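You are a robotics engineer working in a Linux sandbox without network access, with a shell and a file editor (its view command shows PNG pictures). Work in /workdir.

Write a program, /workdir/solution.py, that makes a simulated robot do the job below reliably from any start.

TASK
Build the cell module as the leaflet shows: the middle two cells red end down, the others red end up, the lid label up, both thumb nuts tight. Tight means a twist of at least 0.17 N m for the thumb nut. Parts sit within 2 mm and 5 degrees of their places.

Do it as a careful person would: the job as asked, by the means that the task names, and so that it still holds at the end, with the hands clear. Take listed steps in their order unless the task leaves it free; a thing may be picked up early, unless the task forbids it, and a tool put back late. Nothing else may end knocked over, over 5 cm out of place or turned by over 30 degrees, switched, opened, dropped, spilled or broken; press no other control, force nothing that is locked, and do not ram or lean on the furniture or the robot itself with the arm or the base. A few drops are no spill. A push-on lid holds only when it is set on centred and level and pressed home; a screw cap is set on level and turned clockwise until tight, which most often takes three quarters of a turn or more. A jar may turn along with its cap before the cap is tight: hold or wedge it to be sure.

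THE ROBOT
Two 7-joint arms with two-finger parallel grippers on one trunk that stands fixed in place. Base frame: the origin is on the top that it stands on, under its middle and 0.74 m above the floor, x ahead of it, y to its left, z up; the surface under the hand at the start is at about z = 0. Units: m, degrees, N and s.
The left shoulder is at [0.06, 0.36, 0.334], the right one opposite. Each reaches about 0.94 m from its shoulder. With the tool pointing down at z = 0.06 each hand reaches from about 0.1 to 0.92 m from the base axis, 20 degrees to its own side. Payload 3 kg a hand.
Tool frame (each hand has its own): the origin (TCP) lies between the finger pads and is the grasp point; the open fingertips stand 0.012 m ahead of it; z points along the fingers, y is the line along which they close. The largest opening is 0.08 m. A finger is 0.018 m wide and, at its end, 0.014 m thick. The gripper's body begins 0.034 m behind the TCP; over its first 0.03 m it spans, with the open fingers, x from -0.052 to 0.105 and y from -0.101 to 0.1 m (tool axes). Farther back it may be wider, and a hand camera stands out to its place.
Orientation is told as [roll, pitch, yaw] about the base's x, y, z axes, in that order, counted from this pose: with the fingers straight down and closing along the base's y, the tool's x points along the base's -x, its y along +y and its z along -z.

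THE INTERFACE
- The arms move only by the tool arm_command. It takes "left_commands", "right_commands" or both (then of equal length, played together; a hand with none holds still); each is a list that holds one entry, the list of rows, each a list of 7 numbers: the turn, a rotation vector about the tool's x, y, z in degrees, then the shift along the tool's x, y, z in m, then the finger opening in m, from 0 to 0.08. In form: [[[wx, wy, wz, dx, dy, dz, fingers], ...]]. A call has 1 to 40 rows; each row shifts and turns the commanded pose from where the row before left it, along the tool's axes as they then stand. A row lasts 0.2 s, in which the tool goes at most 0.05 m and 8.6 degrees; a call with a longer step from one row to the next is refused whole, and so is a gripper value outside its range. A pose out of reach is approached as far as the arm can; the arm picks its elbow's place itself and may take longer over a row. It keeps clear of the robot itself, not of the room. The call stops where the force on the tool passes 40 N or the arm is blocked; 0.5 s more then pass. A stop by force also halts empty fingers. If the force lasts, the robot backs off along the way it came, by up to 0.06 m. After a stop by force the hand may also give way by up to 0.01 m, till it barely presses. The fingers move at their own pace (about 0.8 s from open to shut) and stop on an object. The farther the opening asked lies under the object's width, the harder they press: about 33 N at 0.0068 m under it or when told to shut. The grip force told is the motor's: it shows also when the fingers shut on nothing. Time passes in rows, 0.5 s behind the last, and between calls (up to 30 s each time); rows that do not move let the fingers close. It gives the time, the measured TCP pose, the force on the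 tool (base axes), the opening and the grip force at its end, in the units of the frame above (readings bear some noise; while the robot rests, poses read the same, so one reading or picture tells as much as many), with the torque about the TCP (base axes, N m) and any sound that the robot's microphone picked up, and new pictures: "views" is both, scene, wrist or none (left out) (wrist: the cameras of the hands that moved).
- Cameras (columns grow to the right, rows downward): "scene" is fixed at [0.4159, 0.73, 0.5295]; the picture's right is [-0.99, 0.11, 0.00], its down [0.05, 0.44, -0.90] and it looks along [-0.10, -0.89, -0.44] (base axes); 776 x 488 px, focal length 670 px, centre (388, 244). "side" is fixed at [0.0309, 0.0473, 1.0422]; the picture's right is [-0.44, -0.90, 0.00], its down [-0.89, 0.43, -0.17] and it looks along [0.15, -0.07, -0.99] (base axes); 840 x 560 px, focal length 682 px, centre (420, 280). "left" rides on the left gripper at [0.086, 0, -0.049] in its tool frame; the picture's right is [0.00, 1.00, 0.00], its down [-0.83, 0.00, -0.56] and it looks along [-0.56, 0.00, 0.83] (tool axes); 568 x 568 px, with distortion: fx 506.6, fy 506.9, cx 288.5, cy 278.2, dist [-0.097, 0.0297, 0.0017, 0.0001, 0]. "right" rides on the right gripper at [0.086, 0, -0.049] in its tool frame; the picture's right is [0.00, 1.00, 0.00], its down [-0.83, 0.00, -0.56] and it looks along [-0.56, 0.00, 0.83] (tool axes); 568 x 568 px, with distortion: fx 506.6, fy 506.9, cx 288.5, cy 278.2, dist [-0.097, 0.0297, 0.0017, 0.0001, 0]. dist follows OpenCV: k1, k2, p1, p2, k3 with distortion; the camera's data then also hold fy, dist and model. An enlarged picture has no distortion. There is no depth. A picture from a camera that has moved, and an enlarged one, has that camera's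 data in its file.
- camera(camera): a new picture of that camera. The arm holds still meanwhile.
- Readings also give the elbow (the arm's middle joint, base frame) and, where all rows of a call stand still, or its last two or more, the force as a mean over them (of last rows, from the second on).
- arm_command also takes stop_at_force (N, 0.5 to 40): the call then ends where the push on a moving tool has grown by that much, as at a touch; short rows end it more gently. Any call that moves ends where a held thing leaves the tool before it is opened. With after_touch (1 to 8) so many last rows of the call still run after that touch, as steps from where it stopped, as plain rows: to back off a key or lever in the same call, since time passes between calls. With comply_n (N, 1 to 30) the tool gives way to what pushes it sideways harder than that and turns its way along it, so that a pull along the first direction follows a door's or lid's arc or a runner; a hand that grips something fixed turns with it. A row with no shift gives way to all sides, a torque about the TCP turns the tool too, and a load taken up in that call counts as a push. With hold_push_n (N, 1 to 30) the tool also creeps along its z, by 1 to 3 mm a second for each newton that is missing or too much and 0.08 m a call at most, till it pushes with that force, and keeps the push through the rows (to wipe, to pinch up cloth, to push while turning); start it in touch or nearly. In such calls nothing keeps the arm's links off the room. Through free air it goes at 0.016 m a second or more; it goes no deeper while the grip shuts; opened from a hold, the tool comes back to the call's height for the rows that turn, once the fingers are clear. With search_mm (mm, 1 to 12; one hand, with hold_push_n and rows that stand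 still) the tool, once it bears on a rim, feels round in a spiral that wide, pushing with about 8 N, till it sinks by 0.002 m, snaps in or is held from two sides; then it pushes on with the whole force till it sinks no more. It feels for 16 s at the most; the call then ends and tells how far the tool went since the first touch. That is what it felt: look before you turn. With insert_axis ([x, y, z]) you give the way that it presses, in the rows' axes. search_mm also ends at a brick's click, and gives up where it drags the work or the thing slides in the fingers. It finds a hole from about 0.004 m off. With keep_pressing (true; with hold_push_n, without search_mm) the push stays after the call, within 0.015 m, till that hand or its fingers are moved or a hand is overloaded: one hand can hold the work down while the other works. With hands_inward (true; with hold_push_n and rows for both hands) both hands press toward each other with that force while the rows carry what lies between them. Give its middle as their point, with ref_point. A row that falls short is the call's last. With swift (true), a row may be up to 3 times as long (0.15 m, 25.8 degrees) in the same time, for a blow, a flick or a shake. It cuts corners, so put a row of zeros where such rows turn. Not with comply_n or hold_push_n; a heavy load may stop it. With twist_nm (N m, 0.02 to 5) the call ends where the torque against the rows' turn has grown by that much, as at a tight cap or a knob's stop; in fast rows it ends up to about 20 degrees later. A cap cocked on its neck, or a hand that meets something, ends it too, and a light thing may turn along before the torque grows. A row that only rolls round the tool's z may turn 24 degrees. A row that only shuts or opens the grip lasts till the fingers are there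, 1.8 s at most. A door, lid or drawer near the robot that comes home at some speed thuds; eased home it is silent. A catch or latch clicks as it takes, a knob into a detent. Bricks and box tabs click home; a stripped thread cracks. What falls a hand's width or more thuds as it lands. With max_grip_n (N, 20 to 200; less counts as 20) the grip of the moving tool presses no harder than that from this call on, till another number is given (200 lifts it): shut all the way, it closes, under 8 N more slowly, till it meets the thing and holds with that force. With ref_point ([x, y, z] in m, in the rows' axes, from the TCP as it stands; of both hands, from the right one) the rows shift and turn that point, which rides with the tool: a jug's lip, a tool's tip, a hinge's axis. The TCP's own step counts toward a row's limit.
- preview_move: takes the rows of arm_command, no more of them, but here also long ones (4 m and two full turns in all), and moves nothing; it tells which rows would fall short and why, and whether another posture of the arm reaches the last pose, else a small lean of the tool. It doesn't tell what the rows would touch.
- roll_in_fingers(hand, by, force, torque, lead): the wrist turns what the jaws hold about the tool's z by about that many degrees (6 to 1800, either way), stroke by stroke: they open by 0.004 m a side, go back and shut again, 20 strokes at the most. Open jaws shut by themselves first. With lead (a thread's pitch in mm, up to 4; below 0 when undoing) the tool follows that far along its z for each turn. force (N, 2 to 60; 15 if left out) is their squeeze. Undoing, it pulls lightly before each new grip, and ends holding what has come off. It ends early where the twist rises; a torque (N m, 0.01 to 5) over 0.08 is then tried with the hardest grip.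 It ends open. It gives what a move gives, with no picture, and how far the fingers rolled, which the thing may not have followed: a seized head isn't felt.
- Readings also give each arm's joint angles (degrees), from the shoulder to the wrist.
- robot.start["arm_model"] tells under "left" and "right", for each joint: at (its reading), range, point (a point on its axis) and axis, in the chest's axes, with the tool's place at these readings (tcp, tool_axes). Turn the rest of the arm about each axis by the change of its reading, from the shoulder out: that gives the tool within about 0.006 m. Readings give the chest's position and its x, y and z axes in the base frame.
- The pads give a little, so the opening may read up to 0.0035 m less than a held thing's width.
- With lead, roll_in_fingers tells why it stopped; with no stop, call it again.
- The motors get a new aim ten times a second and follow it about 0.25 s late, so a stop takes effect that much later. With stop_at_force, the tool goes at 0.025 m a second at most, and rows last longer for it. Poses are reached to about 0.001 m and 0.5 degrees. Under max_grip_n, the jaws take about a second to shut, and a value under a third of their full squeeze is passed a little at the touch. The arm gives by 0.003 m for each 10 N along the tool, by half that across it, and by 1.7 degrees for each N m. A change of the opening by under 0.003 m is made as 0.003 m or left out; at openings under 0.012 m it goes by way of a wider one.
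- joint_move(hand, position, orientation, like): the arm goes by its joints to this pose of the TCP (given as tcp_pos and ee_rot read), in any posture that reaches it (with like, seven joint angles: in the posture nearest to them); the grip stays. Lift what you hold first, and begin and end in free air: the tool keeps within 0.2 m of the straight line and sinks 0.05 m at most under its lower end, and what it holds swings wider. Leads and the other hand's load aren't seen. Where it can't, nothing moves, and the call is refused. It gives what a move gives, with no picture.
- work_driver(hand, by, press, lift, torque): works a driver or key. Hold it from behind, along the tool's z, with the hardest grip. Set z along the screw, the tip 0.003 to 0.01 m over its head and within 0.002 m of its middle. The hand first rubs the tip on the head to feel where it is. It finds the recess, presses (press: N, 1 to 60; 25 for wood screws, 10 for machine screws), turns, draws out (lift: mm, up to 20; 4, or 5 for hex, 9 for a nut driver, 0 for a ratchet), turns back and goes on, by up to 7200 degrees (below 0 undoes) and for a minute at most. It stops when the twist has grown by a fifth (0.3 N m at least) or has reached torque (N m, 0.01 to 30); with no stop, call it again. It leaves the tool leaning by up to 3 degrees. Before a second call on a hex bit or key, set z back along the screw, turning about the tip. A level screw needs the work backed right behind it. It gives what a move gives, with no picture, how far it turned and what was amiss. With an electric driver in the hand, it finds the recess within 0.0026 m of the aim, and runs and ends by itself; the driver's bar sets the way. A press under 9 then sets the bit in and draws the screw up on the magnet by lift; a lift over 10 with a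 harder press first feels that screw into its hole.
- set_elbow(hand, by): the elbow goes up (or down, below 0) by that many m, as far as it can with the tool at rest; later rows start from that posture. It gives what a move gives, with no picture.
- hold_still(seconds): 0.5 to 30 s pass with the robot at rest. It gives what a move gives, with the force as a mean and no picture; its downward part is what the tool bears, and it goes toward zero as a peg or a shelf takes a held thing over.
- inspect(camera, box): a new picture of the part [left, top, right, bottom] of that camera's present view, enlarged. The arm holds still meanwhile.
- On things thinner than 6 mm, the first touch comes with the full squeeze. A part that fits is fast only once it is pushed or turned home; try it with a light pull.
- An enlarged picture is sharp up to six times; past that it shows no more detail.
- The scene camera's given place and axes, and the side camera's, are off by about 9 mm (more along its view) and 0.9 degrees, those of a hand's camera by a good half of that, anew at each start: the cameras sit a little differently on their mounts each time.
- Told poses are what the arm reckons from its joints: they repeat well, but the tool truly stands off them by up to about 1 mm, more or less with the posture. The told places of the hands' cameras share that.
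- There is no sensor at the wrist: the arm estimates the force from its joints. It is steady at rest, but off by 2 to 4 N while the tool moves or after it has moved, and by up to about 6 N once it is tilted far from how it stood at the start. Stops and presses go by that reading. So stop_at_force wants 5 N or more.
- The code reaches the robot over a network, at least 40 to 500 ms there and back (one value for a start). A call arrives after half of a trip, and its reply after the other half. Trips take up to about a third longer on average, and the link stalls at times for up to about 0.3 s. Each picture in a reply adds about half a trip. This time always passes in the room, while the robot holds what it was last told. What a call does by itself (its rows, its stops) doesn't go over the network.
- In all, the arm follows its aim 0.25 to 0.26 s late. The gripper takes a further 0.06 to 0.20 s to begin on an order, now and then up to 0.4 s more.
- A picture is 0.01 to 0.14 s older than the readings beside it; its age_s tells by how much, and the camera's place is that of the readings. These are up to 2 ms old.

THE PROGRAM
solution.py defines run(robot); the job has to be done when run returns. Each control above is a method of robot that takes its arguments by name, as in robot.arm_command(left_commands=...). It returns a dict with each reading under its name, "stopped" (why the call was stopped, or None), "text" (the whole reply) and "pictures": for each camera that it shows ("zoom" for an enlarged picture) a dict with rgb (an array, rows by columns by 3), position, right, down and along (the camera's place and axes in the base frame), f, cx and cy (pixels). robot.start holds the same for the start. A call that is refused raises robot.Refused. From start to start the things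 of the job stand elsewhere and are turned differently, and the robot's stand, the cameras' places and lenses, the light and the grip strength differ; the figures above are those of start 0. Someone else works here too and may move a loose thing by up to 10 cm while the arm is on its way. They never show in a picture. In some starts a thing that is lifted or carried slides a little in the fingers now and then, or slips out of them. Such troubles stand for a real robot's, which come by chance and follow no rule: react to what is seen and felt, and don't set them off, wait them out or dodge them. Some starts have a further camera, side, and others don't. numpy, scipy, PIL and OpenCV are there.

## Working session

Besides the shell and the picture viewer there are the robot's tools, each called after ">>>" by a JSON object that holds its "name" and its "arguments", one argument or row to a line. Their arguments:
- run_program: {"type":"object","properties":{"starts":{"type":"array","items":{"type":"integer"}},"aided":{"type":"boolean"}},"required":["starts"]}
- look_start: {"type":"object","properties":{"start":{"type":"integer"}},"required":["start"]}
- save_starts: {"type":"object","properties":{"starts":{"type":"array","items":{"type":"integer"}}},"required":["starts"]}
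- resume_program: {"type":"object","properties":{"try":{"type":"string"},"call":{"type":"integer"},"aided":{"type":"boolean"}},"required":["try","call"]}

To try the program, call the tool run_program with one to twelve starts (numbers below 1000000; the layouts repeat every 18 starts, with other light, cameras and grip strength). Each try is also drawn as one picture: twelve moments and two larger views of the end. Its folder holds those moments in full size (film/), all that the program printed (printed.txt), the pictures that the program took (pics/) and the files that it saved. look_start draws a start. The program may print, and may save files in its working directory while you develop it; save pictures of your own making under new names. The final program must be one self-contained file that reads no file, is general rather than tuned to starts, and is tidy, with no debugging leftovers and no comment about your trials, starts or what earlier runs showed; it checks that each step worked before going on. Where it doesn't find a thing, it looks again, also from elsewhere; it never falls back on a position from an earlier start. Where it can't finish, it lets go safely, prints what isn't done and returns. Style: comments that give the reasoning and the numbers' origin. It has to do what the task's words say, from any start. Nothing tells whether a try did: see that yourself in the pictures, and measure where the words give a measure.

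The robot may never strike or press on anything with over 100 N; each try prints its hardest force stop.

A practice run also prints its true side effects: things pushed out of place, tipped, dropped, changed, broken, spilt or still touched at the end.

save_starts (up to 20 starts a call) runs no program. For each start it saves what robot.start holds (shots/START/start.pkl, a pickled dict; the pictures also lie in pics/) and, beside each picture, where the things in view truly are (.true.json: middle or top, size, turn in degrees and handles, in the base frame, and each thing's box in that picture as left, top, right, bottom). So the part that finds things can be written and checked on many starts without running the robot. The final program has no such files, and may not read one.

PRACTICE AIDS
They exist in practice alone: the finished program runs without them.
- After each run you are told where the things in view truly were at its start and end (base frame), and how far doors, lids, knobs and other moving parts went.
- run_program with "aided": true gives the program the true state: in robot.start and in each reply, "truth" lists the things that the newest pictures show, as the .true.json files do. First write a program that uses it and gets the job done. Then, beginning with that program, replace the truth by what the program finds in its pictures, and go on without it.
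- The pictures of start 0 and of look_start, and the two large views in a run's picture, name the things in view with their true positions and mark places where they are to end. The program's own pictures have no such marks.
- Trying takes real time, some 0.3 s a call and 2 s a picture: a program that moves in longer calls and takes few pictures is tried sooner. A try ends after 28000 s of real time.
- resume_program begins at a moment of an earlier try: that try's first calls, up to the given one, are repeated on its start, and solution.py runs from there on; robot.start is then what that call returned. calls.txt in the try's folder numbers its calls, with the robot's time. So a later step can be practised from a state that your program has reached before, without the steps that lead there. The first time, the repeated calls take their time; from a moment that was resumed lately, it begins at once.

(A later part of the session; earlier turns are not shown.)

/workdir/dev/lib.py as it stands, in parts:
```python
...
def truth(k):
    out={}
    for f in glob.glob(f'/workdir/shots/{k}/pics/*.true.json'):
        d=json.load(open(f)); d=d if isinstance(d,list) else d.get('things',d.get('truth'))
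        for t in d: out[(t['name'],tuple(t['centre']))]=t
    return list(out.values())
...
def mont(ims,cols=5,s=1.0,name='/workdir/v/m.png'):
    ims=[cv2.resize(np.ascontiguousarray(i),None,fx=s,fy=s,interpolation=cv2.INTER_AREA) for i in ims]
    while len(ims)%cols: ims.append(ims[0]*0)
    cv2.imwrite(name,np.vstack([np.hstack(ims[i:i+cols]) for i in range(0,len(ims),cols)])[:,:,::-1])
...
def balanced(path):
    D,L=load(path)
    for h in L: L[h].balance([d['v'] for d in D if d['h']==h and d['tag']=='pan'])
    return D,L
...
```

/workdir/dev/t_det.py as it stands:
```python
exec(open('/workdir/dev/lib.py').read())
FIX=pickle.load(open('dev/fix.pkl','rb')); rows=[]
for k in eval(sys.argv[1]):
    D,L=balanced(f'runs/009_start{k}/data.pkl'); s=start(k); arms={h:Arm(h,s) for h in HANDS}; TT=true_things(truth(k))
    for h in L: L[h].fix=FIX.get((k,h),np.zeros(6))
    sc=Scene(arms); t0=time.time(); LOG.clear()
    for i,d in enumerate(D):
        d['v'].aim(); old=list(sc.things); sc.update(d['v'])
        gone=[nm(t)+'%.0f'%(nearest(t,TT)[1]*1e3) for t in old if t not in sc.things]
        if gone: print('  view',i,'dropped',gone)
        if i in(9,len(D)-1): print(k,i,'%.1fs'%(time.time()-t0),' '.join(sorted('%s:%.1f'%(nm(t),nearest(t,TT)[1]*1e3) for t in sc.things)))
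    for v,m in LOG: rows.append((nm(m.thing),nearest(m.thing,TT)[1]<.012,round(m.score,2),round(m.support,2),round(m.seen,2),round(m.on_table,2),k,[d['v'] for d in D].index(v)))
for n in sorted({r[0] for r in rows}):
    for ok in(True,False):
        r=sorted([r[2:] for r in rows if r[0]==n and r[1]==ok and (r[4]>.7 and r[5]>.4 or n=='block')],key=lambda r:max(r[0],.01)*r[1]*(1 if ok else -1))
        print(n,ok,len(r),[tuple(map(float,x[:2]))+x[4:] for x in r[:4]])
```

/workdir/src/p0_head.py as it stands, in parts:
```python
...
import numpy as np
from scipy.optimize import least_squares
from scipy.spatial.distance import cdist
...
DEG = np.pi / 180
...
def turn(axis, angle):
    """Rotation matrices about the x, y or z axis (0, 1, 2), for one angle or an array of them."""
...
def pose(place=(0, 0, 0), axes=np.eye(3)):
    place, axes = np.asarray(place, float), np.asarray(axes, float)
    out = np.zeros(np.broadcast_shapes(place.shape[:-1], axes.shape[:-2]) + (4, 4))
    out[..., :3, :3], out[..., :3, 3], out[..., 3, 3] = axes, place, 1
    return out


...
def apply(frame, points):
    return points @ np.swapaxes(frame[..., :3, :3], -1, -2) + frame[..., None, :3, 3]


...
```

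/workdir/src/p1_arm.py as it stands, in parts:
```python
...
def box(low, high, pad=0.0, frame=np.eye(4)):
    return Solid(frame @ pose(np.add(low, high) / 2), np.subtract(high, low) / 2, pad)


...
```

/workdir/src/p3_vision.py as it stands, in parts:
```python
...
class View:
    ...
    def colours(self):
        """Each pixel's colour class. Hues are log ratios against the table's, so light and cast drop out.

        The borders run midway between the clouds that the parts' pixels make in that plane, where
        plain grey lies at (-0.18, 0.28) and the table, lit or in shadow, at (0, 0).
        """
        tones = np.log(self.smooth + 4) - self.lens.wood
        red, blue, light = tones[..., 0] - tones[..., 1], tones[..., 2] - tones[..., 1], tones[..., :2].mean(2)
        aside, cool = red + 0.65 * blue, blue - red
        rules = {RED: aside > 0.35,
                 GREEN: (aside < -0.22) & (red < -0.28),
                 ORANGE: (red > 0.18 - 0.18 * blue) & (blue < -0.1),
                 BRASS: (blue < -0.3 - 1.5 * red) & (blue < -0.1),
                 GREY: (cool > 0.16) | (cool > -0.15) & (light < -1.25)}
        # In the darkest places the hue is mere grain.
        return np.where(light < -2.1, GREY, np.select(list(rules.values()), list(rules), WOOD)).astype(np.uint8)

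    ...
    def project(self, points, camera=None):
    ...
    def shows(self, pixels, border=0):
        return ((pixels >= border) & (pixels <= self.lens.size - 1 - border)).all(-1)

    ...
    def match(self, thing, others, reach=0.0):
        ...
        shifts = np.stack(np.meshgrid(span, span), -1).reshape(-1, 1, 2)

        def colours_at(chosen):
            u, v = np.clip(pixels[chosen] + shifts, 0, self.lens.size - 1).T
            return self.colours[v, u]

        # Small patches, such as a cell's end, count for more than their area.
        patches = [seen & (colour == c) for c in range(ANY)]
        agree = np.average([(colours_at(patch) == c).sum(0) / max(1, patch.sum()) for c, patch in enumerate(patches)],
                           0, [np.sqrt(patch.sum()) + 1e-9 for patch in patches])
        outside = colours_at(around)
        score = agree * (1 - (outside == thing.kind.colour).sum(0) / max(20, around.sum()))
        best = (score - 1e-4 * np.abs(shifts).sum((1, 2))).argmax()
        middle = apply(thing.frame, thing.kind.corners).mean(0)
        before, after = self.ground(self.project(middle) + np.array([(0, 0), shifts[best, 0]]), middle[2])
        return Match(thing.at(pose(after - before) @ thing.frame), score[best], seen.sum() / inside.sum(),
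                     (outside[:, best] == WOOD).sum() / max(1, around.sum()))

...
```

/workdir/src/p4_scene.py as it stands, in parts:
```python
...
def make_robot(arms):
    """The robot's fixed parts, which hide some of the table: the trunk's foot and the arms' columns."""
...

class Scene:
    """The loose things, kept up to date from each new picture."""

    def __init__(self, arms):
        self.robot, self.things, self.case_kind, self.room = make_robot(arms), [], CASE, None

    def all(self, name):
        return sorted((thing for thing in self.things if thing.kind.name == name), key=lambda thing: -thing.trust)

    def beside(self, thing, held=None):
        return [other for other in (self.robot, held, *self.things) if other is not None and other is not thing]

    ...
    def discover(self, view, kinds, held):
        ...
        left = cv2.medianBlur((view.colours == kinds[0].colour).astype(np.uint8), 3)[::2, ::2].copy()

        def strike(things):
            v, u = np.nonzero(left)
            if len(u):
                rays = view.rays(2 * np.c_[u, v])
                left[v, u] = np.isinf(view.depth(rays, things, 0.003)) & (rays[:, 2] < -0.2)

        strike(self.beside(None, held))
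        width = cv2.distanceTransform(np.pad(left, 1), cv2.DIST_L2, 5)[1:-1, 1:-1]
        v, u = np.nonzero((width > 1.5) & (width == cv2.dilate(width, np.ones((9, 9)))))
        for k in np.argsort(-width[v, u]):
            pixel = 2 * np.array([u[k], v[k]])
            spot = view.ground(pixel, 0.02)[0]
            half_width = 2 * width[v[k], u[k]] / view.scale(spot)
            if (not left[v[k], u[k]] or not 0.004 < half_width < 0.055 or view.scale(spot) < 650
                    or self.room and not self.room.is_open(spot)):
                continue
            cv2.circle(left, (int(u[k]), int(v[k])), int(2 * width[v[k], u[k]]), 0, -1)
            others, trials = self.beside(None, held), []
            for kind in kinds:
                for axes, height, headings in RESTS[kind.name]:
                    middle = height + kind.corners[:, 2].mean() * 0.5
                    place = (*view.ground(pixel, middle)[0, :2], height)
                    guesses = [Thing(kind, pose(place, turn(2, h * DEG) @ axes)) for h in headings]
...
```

View /workdir/v/m.png

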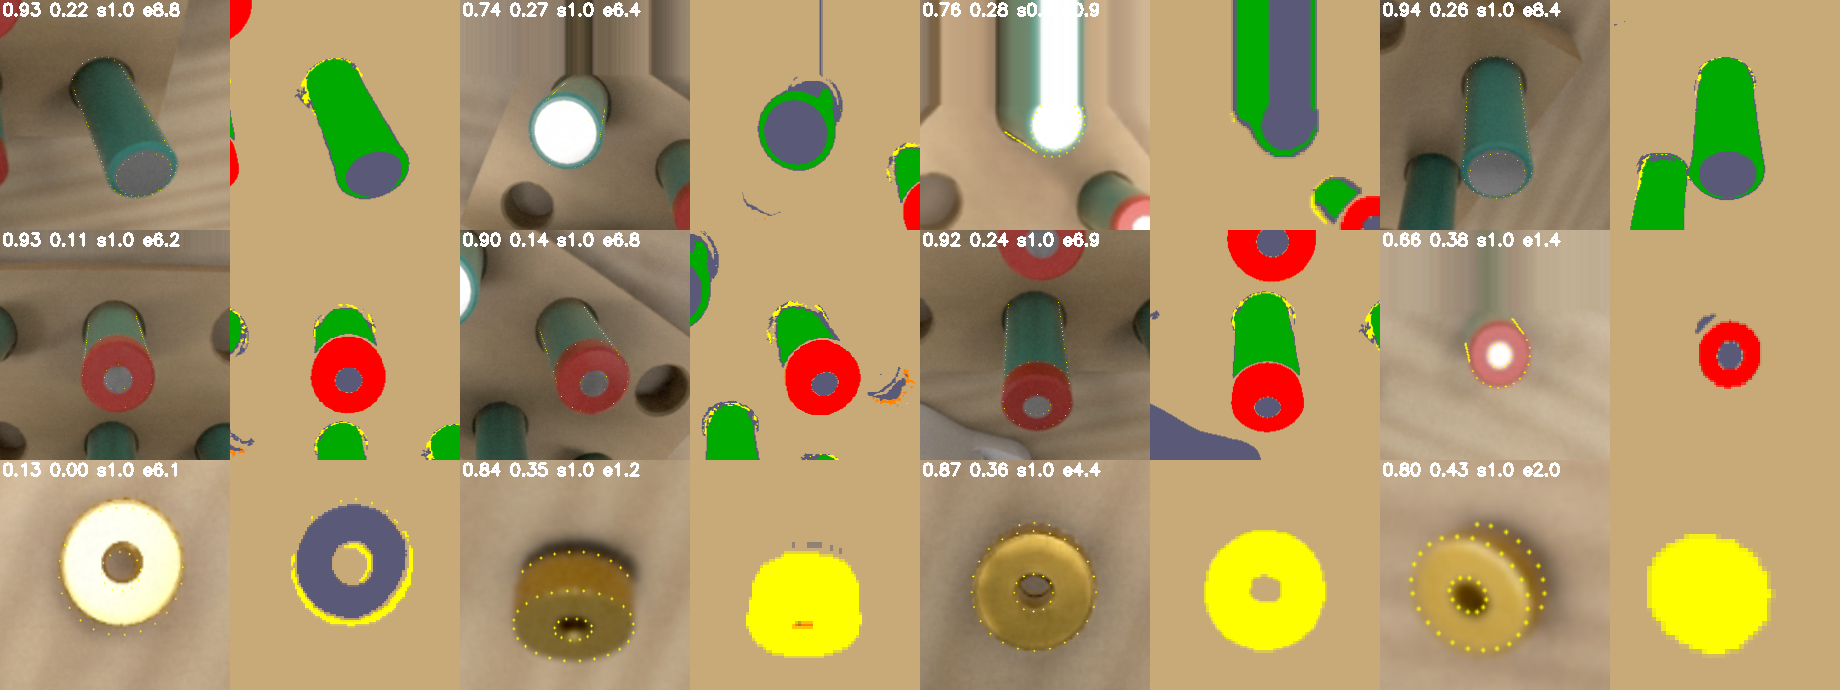

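```bash
cd /workdir && python3 - <<'E'
p='src/p3_vision.py'; s=open(p).read()
s=s.replace('''        rules = {RED: aside > 0.35,''','''        rules = {ANY: self.smooth[..., :2].min(2) > 245,      # glare on metal
                 RED: aside > 0.35,''')
s=s.replace('''        agree = np.average([(colours_at(patch) == c).sum(0) / max(1, patch.sum()) for c, patch in enumerate(patches)],
                           0, [np.sqrt(patch.sum()) + 1e-9 for patch in patches])''','''        shares = [np.isin(colours_at(patch), (c, ANY) if c in (BRASS, GREY) else c).sum(0) / max(1, patch.sum())
                  for c, patch in enumerate(patches)]
        agree = np.average(shares, 0, [np.sqrt(patch.sum()) + 1e-9 for patch in patches])''')
open(p,'w').write(s)
p='src/p4_scene.py'; s=open(p).read()
s=s.replace('''        strike(self.beside(None, held))
''','''        strike([thing for thing in self.beside(None, held) if thing.kind is not BLOCK])
''').replace("or self.room and not self.room.is_open(spot)","or not self.room.is_open(spot)")
s=s.replace('''    def __init__(self, arms):
        self.robot, self.things, self.case_kind, self.room = make_robot(arms), [], CASE, None
''','''    def __init__(self, arms, room):
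        self.robot, self.room, self.things, self.case_kind = make_robot(arms), room, [], CASE
''')
s=s.replace('''class Scene:''','''class Room:
    """The table's open part, and what stands round it: leaflets and walls. Mapped in cells of 1 cm."""
    CORNER, CELLS, STEP = np.array([-0.3, -1.4, 0.0]), (130, 260, 50), 0.01

    def __init__(self, views):
        x, y, z = (low + self.STEP * np.arange(count) for low, count in zip(self.CORNER, self.CELLS))
        points = np.stack(np.meshgrid(x, y, [0], indexing="ij"), -1)[:, :, 0]
        bare = np.zeros(points.shape[:2], np.uint8)
        for view in views:
            pixels = view.project(points)
            shown = view.shows(pixels) & ((points - view.eye) @ view.camera[:3, 2] > 0)
            u, v = pixels[shown].astype(int).T
            bare[shown] |= cv2.erode((view.colours == WOOD).astype(np.uint8), np.ones((5, 5)))[v, u]
        bare = cv2.morphologyEx(bare, cv2.MORPH_OPEN, np.ones((3, 3)))
        # No part hides a square of 15 cm, so what does is a leaflet, a wall or the table's end.
        hidden = cv2.morphologyEx(1 - bare, cv2.MORPH_OPEN, np.ones((15, 15)))
        self.open = cv2.dilate(hidden, np.ones((5, 5))) * (1 - bare) == 0
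        # The leaflets are 0.265 high and lean away from the robot by 30 degrees; take 0.28 and 27.
        ahead = ~self.open & (x > 0.25)[:, None]
        height = np.minimum(0.28, np.cumsum(ahead, 0) * self.STEP / np.tan(27 * DEG)) * ahead
        # One that stands askew also leans sideways, the more so the higher up.
        height = np.max([cv2.dilate(height, np.ones((1, 2 * k + 1))) * (height.max() > 0) - 0 for k in (2,)], 0)
        self.field = distance_transform_edt(z >= height[..., None]) * self.STEP - 0.008
        along, across = np.nonzero(bare)
        far, right, left = x[np.percentile(along, 99.5).astype(int)], y[across.min()], y[across.max()]
        self.walls = [box((far, -3, -1), (3, 3, 3), 0.01), box((-3, -3, -1), (3, right, 3), 0.01),
                      box((-3, left, -1), (3, 3, 3), 0.01)]
        self.dbg = bare, height, far, right, left

    def is_open(self, point):
        i, j = np.round((point[:2] - self.CORNER[:2]) / self.STEP).astype(int)
        return 0 <= i < self.CELLS[0] and 0 <= j < self.CELLS[1] and self.open[i, j]

    def distance(self, points):
        return map_coordinates(self.field, ((points - self.CORNER) / self.STEP).T, order=1, mode="nearest")


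class Scene:''')
open(p,'w').write(s)
E
sed -i 's/^from scipy.optimize import least_squares/from scipy.ndimage import distance_transform_edt, map_coordinates/' src/p0_head.py
cat > dev/t_room.py <<'E'
exec(open('/workdir/dev/lib.py').read())
ims=[]
for k in eval(sys.argv[1]):
    D,L=balanced(sorted(glob.glob(f'runs/*_start{k}/data.pkl'))[-1]); t0=time.time(); r=Room([d['v'] for d in D[:10]]); bare,h,*w=r.dbg; print(k,np.round(w,2),'%.1f'%(time.time()-t0))
    im=np.dstack([bare*200,r.open*120,h/.28*255]).astype(np.uint8); im=cv2.resize(im,None,fx=3,fy=3,interpolation=0)
    t=[t for t in truth(k) if t['name']=='leaflet'][0]; F=pose(list(t['centre'][:2])+[0],turn(2,(t['yaw']+90)*DEG))
    P=(apply(F,np.array([(-.0965,-.21,0),(-.0965,.21,0),(.055,.21,0),(.055,-.21,0)]))-r.CORNER)[:,1::-1]*300+1
    cv2.polylines(im,[P.astype(np.int32)],True,(255,255,255)); ims.append(im[::-1,::-1])
mont(ims,2)
E
rm -f v/m.png; python3 dev/t_room.py "(0,1,7,8,10,17)"; sed -i 's/sc=Scene(arms);/sc=Scene(arms,Room([d["v"] for d in D[:10]]));/' dev/t_det.py; python3 dev/t_det.py "(0,7,8,10,17)"
```

```text
0 [ 0.69 -0.64  1.11] 0.3
1 [ 0.69 -0.59  1.12] 0.3
7 [ 0.75 -0.77  1.12] 0.3
8 [ 0.74 -0.65  1.12] 0.3
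10 [ 0.69 -0.55  1.11] 0.3
17 [ 0.68 -1.07  1.13] 0.2
0 9 18.5s block:0.6 case:0.2 cellD:1.1 cellD:1.8 cellU:0.1 cellU:0.4 cellU:0.4 cellU:2.0 lid:1.1 nut:0.3 nut:1.2 plate:0.2
0 26 29.4s block:0.3 case:0.2 cellD:0.7 cellD:1.0 cellU:0.3 cellU:0.4 cellU:0.7 cellU:0.7 lid:0.6 nut:0.7 nut:0.7 plate:0.6
7 9 21.0s block:0.8 case:2.4 cellD:1.2 cellD:2.3 cellU:0.9 cellU:1.0 cellU:1.1 cellU:2.6 lid:1.6 nut:0.9 nut:1.5 plate:2.3
7 27 31.5s block:1.0 case:1.1 cellD:0.3 cellD:1.0 cellU:0.3 cellU:0.4 cellU:0.6 cellU:0.7 lid:0.6 nut:0.3 nut:0.9 plate:0.7
8 9 14.4s block:0.8 case:0.2 cellD:0.4 cellD:1.4 cellU:0.7 cellU:1.2 cellU:1.2 cellU:1.3 lid:0.2 nut:0.5 nut:0.8 plate:0.3
8 27 27.9s block:0.9 case:1.1 cellD:0.4 cellD:0.8 cellU:0.6 cellU:0.6 cellU:0.7 cellU:1.2 lid:0.8 nut:0.4 nut:0.4 plate:0.7
10 9 13.5s block:9000.0 case:1.2 cellD:0.6 cellD:1.9 cellU:0.3 cellU:0.4 cellU:1.4 cellU:2.7 lid:4.9 nut:0.9 nut:3.4 plate:3.4
10 27 28.7s block:9000.0 case:0.2 cellD:0.7 cellD:0.8 cellU:0.4 cellU:0.4 cellU:0.5 cellU:0.9 lid:1.3 nut:0.2 nut:0.2 plate:0.4
17 9 21.0s block:0.4 case:2.4 cellD:0.5 cellD:0.7 cellU:0.3 cellU:1.0 cellU:1.0 cellU:6.7 lid:2.5 nut:1.4 nut:1.6 nut:1214.1 plate:0.9
17 23 26.8s block:1.9 case:0.8 cellD:1.4 cellD:1.6 cellU:0.6 cellU:1.7 cellU:1.7 cellU:3.6 lid:0.5 nut:1.7 nut:1214.1 nut:4.4 plate:1.3
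block True 41 [(0.0, 0.45, 7, 3), (0.0, 0.53, 7, 24), (0.0, 0.54, 0, 14), (0.0, 0.55, 0, 3)]
block False 15 [(0.0, 0.74, 10, 26), (0.0, 0.67, 10, 5), (0.0, 0.67, 10, 8), (0.0, 0.67, 10, 12)]
case True 5 [(0.78, 0.69, 10, 3), (0.91, 0.7, 0, 3), (0.9, 0.72, 7, 3), (0.91, 0.75, 8, 3)]
case False 36 [(0.48, 0.23, 17, 8), (0.58, 0.19, 0, 8), (0.61, 0.17, 17, 8), (0.48, 0.21, 7, 1)]
cellD True 10 [(0.76, 0.37, 8, 8), (0.86, 0.33, 0, 5), (0.87, 0.38, 7, 5), (0.84, 0.42, 7, 5)]
cellD False 0 []
cellL True 0 []
cellL False 0 []
cellU True 20 [(0.74, 0.49, 7, 3), (0.87, 0.47, 7, 2), (0.75, 0.57, 17, 2), (0.66, 0.66, 0, 3)]
cellU False 0 []
lid True 5 [(0.92, 0.55, 7, 0), (0.88, 0.76, 17, 0), (0.95, 0.74, 0, 3), (0.95, 0.79, 10, 2)]
lid False 20 [(0.67, 0.23, 10, 24), (0.47, 0.23, 17, 8), (0.42, 0.24, 17, 9), (0.51, 0.19, 17, 8)]
nut True 10 [(0.84, 0.46, 7, 2), (0.85, 0.51, 0, 2), (0.72, 0.62, 8, 3), (0.84, 0.59, 8, 2)]
nut False 1 [(0.57, 0.51, 17, 8)]
plate True 5 [(0.87, 0.66, 7, 3), (0.87, 0.77, 0, 3), (0.83, 0.82, 10, 3), (0.86, 0.84, 8, 3)]
plate False 0 []
```

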